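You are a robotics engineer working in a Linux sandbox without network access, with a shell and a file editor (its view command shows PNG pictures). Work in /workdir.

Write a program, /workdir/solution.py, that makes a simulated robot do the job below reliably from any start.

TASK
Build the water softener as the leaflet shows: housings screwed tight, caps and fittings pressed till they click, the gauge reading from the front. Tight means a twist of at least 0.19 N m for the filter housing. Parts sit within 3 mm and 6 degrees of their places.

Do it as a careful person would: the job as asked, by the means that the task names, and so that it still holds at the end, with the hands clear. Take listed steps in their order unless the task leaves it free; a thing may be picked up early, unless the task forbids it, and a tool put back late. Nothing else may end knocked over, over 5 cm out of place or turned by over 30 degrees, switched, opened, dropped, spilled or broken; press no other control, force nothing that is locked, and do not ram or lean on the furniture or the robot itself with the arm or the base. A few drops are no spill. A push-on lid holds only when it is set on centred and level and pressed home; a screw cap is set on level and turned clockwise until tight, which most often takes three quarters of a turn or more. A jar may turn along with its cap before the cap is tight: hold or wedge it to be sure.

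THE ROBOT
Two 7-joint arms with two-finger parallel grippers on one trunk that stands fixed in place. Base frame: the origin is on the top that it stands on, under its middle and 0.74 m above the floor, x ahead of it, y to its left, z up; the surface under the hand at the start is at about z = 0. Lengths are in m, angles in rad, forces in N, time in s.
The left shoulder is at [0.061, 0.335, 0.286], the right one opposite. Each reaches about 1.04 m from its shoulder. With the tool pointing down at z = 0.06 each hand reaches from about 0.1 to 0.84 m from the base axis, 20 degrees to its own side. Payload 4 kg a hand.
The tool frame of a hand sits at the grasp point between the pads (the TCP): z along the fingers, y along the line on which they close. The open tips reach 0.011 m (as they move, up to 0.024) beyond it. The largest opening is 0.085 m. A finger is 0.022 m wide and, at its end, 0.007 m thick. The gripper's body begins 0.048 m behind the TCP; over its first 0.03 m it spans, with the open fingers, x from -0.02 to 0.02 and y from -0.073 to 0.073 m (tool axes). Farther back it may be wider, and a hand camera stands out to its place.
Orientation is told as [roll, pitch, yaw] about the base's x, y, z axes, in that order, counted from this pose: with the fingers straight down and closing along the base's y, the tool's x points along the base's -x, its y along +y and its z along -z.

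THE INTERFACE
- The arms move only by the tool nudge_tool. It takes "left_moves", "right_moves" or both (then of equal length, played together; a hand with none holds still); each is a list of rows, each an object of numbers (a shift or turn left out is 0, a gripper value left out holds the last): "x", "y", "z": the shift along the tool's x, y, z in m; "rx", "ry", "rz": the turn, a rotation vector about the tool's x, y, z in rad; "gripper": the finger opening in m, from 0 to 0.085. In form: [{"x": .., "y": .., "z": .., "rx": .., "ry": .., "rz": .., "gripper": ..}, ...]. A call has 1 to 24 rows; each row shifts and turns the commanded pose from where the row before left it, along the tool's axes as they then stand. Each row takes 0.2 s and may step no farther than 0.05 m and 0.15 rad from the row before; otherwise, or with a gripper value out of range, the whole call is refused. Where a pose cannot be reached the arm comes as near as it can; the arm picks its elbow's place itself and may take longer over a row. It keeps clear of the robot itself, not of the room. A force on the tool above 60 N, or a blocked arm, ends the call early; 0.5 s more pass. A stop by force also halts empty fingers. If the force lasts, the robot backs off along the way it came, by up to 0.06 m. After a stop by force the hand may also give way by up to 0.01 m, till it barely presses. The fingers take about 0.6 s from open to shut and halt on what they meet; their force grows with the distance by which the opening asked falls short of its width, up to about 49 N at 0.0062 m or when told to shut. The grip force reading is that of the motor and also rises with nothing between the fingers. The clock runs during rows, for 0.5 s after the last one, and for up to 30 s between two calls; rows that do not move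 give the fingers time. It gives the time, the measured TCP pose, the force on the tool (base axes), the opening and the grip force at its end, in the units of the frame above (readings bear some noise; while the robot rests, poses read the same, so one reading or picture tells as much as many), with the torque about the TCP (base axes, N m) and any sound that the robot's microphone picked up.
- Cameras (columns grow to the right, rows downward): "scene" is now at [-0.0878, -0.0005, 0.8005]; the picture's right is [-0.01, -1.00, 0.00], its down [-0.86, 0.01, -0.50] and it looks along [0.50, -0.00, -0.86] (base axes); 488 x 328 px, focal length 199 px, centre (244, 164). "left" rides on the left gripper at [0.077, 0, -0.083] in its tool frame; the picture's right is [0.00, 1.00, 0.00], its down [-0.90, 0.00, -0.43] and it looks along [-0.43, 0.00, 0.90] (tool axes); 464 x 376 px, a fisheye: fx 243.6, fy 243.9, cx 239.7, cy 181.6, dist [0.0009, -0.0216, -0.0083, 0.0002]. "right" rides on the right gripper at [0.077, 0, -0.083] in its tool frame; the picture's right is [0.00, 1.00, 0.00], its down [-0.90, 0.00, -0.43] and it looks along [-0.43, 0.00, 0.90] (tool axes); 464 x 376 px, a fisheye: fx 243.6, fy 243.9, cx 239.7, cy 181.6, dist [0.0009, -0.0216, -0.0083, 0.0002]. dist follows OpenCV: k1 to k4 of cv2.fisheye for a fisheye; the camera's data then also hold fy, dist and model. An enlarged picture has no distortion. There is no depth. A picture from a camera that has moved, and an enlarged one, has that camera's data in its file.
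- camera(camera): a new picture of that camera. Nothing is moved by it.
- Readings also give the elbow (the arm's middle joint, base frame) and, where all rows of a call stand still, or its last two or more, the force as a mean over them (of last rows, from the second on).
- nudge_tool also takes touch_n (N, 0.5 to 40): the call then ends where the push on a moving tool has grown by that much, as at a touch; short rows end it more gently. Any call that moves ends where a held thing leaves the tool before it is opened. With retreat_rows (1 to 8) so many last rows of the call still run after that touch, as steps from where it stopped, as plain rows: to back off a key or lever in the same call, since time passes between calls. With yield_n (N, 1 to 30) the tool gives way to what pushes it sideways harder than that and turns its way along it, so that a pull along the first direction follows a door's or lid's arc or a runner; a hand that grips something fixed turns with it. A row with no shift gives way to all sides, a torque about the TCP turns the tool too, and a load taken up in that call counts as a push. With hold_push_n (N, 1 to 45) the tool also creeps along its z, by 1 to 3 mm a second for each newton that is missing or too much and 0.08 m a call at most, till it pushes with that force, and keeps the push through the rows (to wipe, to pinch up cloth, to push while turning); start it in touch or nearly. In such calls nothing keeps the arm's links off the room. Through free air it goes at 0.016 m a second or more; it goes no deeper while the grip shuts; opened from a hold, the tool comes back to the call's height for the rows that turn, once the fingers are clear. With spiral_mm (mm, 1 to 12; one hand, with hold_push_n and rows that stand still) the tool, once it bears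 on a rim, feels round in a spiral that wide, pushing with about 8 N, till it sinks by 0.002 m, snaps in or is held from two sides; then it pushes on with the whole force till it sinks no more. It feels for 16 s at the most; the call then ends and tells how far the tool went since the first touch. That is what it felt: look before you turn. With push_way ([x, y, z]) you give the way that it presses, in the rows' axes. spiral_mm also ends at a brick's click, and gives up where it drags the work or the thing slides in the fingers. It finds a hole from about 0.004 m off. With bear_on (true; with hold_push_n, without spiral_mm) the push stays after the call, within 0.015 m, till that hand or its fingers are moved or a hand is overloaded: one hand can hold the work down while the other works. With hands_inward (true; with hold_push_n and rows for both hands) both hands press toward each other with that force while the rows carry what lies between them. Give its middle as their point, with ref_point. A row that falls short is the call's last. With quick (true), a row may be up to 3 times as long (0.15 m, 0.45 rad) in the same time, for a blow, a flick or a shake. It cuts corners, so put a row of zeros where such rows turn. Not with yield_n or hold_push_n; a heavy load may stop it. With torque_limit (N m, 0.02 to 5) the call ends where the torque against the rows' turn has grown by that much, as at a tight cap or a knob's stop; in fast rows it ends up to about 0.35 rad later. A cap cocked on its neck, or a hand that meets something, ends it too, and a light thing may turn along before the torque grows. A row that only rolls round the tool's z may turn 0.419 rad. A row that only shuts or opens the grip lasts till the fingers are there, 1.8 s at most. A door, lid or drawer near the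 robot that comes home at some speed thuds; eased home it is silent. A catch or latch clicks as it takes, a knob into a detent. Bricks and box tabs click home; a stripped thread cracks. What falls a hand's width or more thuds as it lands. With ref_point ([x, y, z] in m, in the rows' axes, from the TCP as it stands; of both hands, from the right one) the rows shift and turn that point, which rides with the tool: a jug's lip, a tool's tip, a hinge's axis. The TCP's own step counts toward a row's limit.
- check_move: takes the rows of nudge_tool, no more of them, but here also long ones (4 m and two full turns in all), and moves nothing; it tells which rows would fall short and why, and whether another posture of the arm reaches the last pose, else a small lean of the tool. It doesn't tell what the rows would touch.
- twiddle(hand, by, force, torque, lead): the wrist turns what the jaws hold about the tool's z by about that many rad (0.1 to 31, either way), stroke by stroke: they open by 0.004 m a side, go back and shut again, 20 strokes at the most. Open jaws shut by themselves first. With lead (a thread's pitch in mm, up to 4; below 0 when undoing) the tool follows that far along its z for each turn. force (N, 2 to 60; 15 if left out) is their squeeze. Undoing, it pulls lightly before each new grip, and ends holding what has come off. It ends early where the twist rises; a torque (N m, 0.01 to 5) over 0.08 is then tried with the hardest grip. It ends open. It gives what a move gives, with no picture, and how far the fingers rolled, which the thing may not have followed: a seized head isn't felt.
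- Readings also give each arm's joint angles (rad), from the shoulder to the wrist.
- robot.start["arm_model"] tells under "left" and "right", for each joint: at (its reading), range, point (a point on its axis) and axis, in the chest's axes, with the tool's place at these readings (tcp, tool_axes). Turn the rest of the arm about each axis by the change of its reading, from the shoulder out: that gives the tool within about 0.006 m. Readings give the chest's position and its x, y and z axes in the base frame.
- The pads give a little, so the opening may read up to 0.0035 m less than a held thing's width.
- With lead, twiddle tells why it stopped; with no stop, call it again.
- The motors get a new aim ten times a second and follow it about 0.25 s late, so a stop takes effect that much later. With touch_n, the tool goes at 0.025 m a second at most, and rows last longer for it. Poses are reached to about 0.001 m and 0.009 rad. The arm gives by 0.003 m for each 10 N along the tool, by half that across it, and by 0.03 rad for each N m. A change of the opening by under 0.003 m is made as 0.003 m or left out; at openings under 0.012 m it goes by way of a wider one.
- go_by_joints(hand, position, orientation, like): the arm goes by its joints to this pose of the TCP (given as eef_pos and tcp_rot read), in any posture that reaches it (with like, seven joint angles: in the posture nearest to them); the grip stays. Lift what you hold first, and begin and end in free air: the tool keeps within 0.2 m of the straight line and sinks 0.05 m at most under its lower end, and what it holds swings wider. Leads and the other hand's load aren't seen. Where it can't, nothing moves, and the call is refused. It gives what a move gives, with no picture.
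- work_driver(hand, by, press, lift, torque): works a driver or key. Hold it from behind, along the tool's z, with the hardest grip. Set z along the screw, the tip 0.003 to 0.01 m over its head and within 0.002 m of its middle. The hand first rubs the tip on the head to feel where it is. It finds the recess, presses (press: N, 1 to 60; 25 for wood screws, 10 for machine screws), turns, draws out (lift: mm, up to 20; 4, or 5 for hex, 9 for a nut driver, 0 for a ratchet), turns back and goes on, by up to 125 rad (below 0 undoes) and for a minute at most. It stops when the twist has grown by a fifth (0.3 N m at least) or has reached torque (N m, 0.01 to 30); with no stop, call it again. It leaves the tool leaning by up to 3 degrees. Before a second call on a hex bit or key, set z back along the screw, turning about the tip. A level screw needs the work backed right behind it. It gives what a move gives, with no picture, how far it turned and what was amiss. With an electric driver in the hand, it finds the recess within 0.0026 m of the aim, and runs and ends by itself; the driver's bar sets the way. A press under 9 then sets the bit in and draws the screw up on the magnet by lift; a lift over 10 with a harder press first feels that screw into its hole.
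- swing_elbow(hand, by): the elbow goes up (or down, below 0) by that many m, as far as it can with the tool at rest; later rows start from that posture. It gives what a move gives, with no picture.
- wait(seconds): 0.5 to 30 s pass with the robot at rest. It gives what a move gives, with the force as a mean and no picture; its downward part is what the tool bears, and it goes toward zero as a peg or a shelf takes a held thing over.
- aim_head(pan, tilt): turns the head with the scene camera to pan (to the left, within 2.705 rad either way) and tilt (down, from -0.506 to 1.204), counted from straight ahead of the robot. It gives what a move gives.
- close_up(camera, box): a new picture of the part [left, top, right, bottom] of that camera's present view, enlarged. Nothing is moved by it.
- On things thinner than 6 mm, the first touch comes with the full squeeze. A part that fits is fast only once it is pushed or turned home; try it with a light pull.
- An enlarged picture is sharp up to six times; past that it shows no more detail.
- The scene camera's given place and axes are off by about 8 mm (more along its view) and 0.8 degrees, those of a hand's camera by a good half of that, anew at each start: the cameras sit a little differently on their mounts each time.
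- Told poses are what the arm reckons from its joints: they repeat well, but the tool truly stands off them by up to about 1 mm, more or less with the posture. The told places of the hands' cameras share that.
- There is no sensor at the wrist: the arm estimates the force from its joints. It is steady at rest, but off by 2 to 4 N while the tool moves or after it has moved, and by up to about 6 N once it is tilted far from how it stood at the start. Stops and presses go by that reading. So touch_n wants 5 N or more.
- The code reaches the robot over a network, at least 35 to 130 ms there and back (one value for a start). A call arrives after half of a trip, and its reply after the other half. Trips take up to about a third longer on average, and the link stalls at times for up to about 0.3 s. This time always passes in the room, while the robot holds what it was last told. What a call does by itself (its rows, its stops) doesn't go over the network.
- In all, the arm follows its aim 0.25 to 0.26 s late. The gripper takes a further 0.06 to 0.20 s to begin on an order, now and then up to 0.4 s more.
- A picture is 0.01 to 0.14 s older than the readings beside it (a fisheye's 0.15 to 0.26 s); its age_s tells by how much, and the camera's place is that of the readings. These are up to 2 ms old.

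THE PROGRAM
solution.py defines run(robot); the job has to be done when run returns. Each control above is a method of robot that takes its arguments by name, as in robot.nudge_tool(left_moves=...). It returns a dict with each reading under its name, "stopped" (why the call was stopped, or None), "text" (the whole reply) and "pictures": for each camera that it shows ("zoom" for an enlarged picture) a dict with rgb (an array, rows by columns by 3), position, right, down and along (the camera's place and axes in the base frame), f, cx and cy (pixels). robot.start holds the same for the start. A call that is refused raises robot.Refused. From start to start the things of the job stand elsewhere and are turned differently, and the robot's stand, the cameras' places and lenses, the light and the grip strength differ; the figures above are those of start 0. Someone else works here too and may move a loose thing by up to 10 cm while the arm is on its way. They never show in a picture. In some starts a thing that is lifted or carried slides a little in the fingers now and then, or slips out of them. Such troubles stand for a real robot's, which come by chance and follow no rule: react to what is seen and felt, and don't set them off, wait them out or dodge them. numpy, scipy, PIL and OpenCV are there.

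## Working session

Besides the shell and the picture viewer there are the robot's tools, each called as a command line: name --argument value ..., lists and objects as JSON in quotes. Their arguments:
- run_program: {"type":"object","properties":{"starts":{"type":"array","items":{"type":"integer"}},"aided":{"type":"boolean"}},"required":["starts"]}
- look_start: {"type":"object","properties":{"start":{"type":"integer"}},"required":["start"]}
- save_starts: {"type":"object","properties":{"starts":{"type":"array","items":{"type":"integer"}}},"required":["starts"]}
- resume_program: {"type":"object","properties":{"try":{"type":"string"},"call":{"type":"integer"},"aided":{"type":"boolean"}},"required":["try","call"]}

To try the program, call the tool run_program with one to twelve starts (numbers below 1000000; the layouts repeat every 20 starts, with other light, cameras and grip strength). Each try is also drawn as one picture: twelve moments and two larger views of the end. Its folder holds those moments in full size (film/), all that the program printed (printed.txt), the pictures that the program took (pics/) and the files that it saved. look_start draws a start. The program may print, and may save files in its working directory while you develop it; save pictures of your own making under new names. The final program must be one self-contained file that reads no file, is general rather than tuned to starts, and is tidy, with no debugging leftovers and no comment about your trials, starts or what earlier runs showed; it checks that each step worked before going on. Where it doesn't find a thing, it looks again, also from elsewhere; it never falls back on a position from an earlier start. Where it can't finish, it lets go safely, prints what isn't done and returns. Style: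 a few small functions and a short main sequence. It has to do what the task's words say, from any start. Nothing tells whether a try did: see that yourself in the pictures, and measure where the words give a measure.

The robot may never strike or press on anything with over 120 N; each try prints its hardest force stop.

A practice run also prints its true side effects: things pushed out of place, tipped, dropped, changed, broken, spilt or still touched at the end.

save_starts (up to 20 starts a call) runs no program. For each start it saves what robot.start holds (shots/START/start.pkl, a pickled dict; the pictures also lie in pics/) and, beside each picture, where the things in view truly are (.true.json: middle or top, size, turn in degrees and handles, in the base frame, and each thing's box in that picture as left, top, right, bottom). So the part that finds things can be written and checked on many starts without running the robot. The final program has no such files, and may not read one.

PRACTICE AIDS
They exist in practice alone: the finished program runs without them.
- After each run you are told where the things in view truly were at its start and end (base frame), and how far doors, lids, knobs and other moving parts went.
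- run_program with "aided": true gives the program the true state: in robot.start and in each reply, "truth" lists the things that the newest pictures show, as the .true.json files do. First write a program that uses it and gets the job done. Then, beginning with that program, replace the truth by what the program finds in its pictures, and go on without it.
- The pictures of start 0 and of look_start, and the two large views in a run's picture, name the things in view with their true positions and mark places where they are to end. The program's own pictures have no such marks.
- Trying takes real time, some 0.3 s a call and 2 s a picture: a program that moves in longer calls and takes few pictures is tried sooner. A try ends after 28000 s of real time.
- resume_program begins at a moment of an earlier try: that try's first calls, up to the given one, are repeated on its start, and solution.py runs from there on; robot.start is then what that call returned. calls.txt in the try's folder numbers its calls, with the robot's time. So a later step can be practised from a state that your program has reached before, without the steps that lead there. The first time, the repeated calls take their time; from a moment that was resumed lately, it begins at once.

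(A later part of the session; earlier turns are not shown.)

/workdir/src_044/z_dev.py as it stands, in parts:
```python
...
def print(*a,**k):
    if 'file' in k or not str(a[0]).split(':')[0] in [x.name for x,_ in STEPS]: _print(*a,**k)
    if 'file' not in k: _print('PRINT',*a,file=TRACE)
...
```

View /workdir/tmp/end044.png

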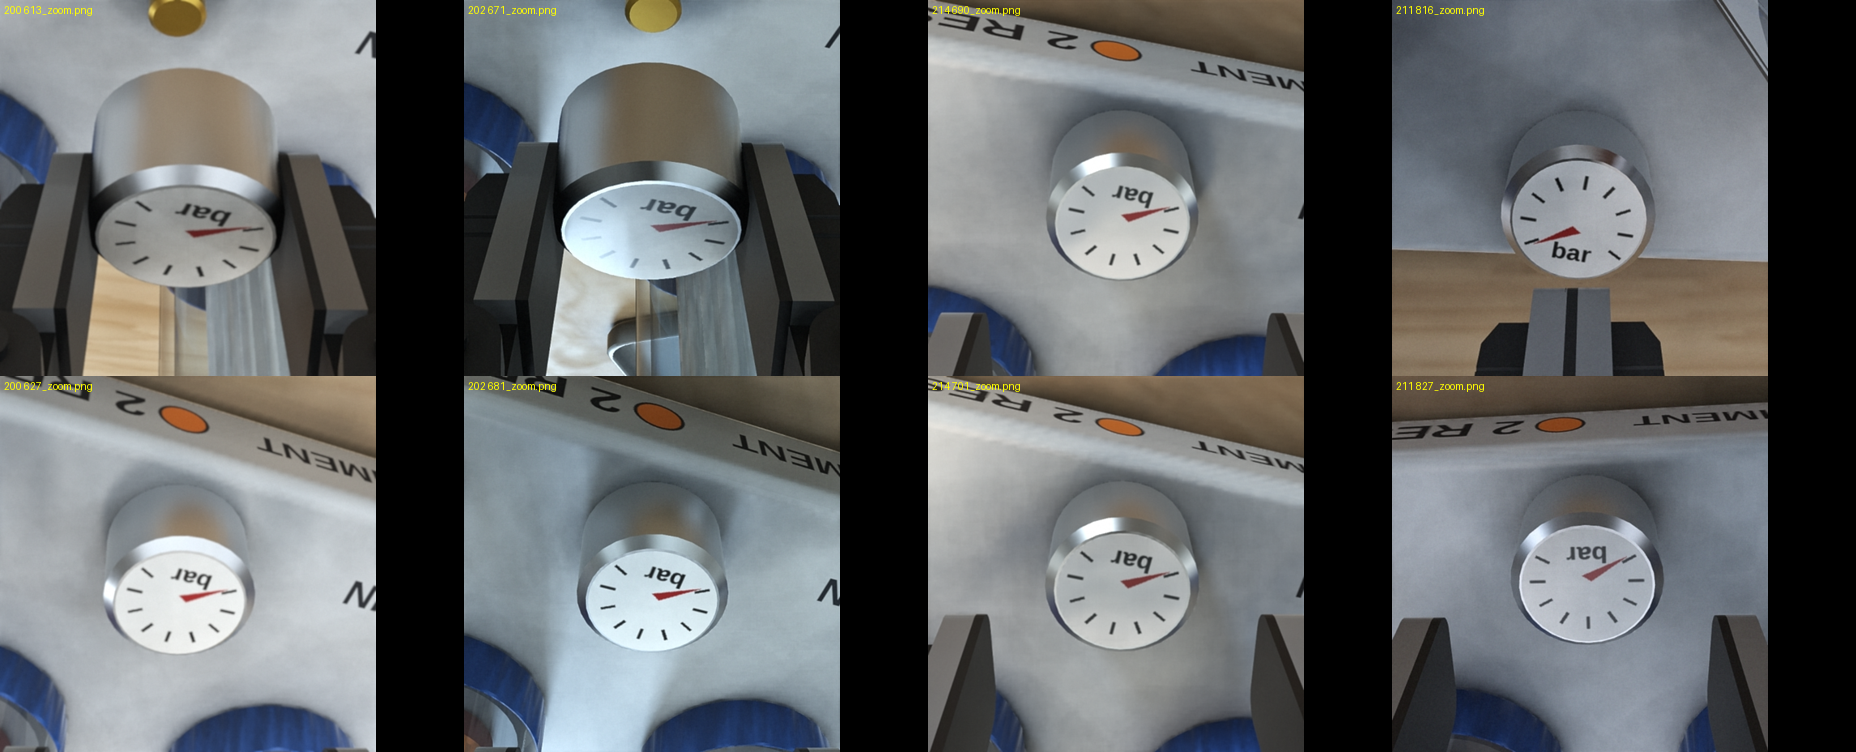

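```bash
cd /workdir && python3 - <<'E'
import glob
from PIL import Image, ImageDraw
W=Image.new('RGB',(620*3,502))
for i,s in enumerate((200,202,214)):
    fs=sorted(f for f in glob.glob(f'runs/044_start{s}/pics/*.png') if 'right' in f or 'left' in f)
    f=fs[-1]; print(f)
    im=Image.open(f).convert('RGB').resize((620,502),Image.LANCZOS)
    ImageDraw.Draw(im).text((4,4),f"{s} {f.split('/')[-1]}",fill=(255,255,0))
    W.paste(im,(i*620,0))
W.save('tmp/end044b.png')
E
for s in 200 202 214; do echo == $s; grep -n -i -E "click|crack|thud" runs/044_start$s/calls.txt | cut -c1-160 | tail -14; done; tail -3 runs/044_start200/calls.txt | cut -c1-300
```

```text
runs/044_start200/pics/611_right.png
runs/044_start202/pics/669_right.png
runs/044_start214/pics/676_right.png
== 200
== 202
== 214
579 1202.3 s wait
580 1202.3 s close_up
581 1204.5 s nudge_tool
```

View /workdir/tmp/end044b.png

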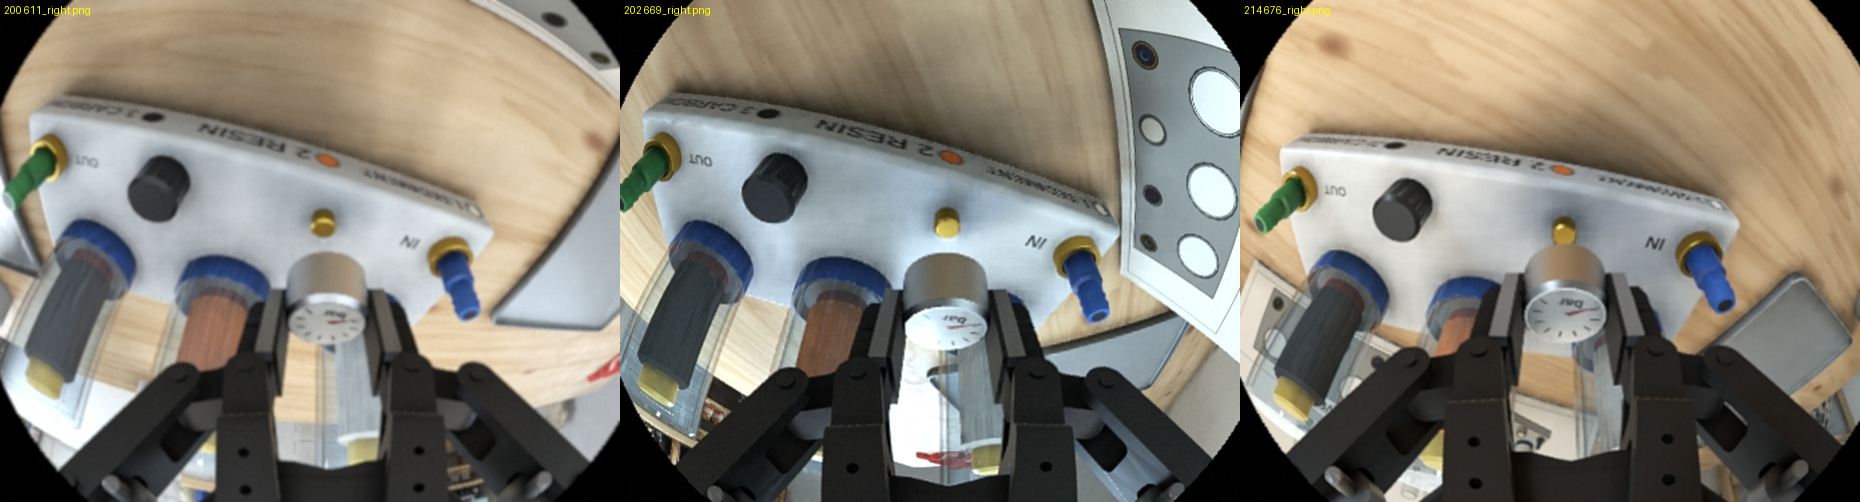

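```bash
cd /workdir && python3 -m py_compile solution.py && cmp solution.py runs/044_start219/solution.py && echo "same as the tried file"; grep -n -E "^import|^from|open\(|imread|pickle|np\.load|truth|imwrite|\.save\(|TODO|debug|trace|start [0-9]|print\(" solution.py; echo; sed -n 1,30p solution.py; echo ...; tail -75 solution.py; echo; for d in runs/044_start*; do echo "$d: $(tr '\n' '|' < $d/printed.txt)"; done
```

```text
same as the tried file
6:from collections import Counter, namedtuple
7:from contextlib import suppress
8:from dataclasses import dataclass, replace
9:from itertools import islice, product
11:import cv2
12:import numpy as np
13:from scipy.ndimage import map_coordinates
14:from scipy.optimize import least_squares
15:from scipy.spatial import ConvexHull
16:from scipy.spatial.distance import cdist
17:from scipy.spatial.transform import Rotation
1426:            print(f"{kind.name}: {trouble}")
1443:        print("The water softener is built.")
1445:        print(f"Stopped, as {trouble}. Not done: {', '.join(kind.name for kind, _ in STEPS[done:])}.")

"""Builds the water softener of the leaflet with two arms and their cameras.

Lengths are in metres. A part's frame stands in the middle of its foot, with z up its axis. The base's frame stands on
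the table under its middle, with x to the right and y to the back as seen from its front.
"""
from collections import Counter, namedtuple
from contextlib import suppress
from dataclasses import dataclass, replace
from itertools import islice, product

import cv2
import numpy as np
from scipy.ndimage import map_coordinates
from scipy.optimize import least_squares
from scipy.spatial import ConvexHull
from scipy.spatial.distance import cdist
from scipy.spatial.transform import Rotation


# A colour is log(red / green) + j log(green / blue), or for the greys the log of their brightness against the ground.
RED, ORANGE, YELLOW, BRASS, GREEN, BLUE = 1 + 0.07j, 0.6 + 0.6j, 0.17 + 0.8j, 0.2 + 0.55j, -0.55 + 0.45j, -0.38 - 0.52j
COLLAR, NEEDLE, WHITE, GREY, BLACK = 0.6 * BLUE, 0.3 * RED, 0.6, -0.35, -0.8


# An upright cylinder. Of one with a wall, which is the band round a clear tube, only the near side shows. One with a
# face shows only from above (1) or from below (-1). The weight tells how much its outline counts; a joined top (1) or
# bottom (-1) has none, as the same colour goes on there.
Drum = namedtuple("Drum", "bottom top radius x y wall face weight joined", defaults=(0, 0, 0, 0, 1, 0))


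...
        put_aside(arms, table)
    elif arm.held:
        table.things.remove(arm.held[0])
        arm.held = None
    if arm.width < 0.08:
        arm.grip(arm.width + 0.012)
    arm.rise(0.06 * (arm.pose[2, 3] < 0.22))


def find_part(arms, table, kind, seat, near):
    """The part for a step. A missing one is sought, first on its seat, on to which it may have fallen."""
    if kind in table.missing():
        thing = Thing(kind, table.base @ frame(seat), True)
        if shows_seated(outlook(arms, table, thing.middle, 0.3), thing, 1):
            table.things.append(thing)
            return thing
        search(arms, table, [kind], near)
    loose = [thing for thing in table.things if thing.kind is kind and not thing.seated]
    return min(loose, key=lambda thing: np.linalg.norm(thing.place - table.base[:3, 3]), default=None)


def bring(arms, table, thing, seat):
    """Takes a thing to its seat in one move or several."""
    for _ in range(5):
        plan = next_move(arms, table, thing, seat)
        if not plan:
            break
        pick(arms, table, thing, plan)
        if plan.final:
            return place(arms, table, plan)
        set_down(plan.arm, table, plan)
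    raise Trouble("no hand gets at it")


def fit_part(arms, table, kind, seat):
    """Does one step of the leaflet, trying afresh after each mishap."""
    near, searches_left = table.base[:3, 3], 2
    arms[0].shunned, arms[1].shunned = [], []
    for attempt in range(12):
        try:
            if attempt:
                recover(arms, table)
            thing = find_part(arms, table, kind, seat, near)
            if thing is None:
                searches_left -= 1
                raise Trouble("it is not to be seen")
            arms[0].clicked = arms[1].clicked = False
            if not thing.seated:
                bring(arms, table, thing, seat)
            {"rest": check_resting, "click": press_home, "screw": screw_home}[kind.joint](arms, table, thing)
            return thing
        except Trouble as trouble:
            print(f"{kind.name}: {trouble}")
            near = arms[0].pose[:3, 3] * (1, 1, 0)
            if not searches_left:
                break
    raise Trouble(f"the {kind.name} could not be fitted")


def run(robot):
    arms, table, done = [Arm(robot, "left"), Arm(robot, "right")], Table(), 0
    arms[0].other, arms[1].other = arms[::-1]
    try:
        survey(robot, arms, table)
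        for kind, seat in STEPS:
            thing = fit_part(arms, table, kind, seat)
            if kind is GAUGE:
                true_up_gauge(arms, table, thing)
            done += 1
        print("The water softener is built.")
    except (Trouble, robot.Refused) as trouble:
        print(f"Stopped, as {trouble}. Not done: {', '.join(kind.name for kind, _ in STEPS[done:])}.")
        with suppress(Trouble, robot.Refused):
            recover(arms, table)
    arms[0].rise(max(0.24 - arms[0].pose[2, 3], 0))

runs/044_start200: The water softener is built.|
runs/044_start202: filter housing: it slipped out of the fingers|The water softener is built.|
runs/044_start203: outlet nipple: the fingers did not close on it|outlet nipple: the hand did not get round it|The water softener is built.|
runs/044_start205: sealing ring: it slipped out of the fingers|The water softener is built.|
runs/044_start206: outlet nipple: the hand did not get round it|The water softener is built.|
runs/044_start207: outlet nipple: the hand did not get round it|The water softener is built.|
runs/044_start209: blending knob: it slipped out of the fingers|The water softener is built.|
runs/044_start211: sealing ring: it is no longer where it was|filter housing: it did not screw tight|filter housing: it did not screw tight|The water softener is built.|
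runs/044_start212: cartridge cap: it is no longer where it was|The water softener is built.|
runs/044_start214: sealing ring: it is no longer where it was|The water softener is built.|
runs/044_start215: The water softener is built.|
runs/044_start219: filter housing: it is no longer where it was|filter housing: it slipped out of the fingers|inlet nipple: it slipped out of the fingers|inlet nipple: the hand did not get round it|inlet nipple: the hand did not get round it|The water softener is built.|
```

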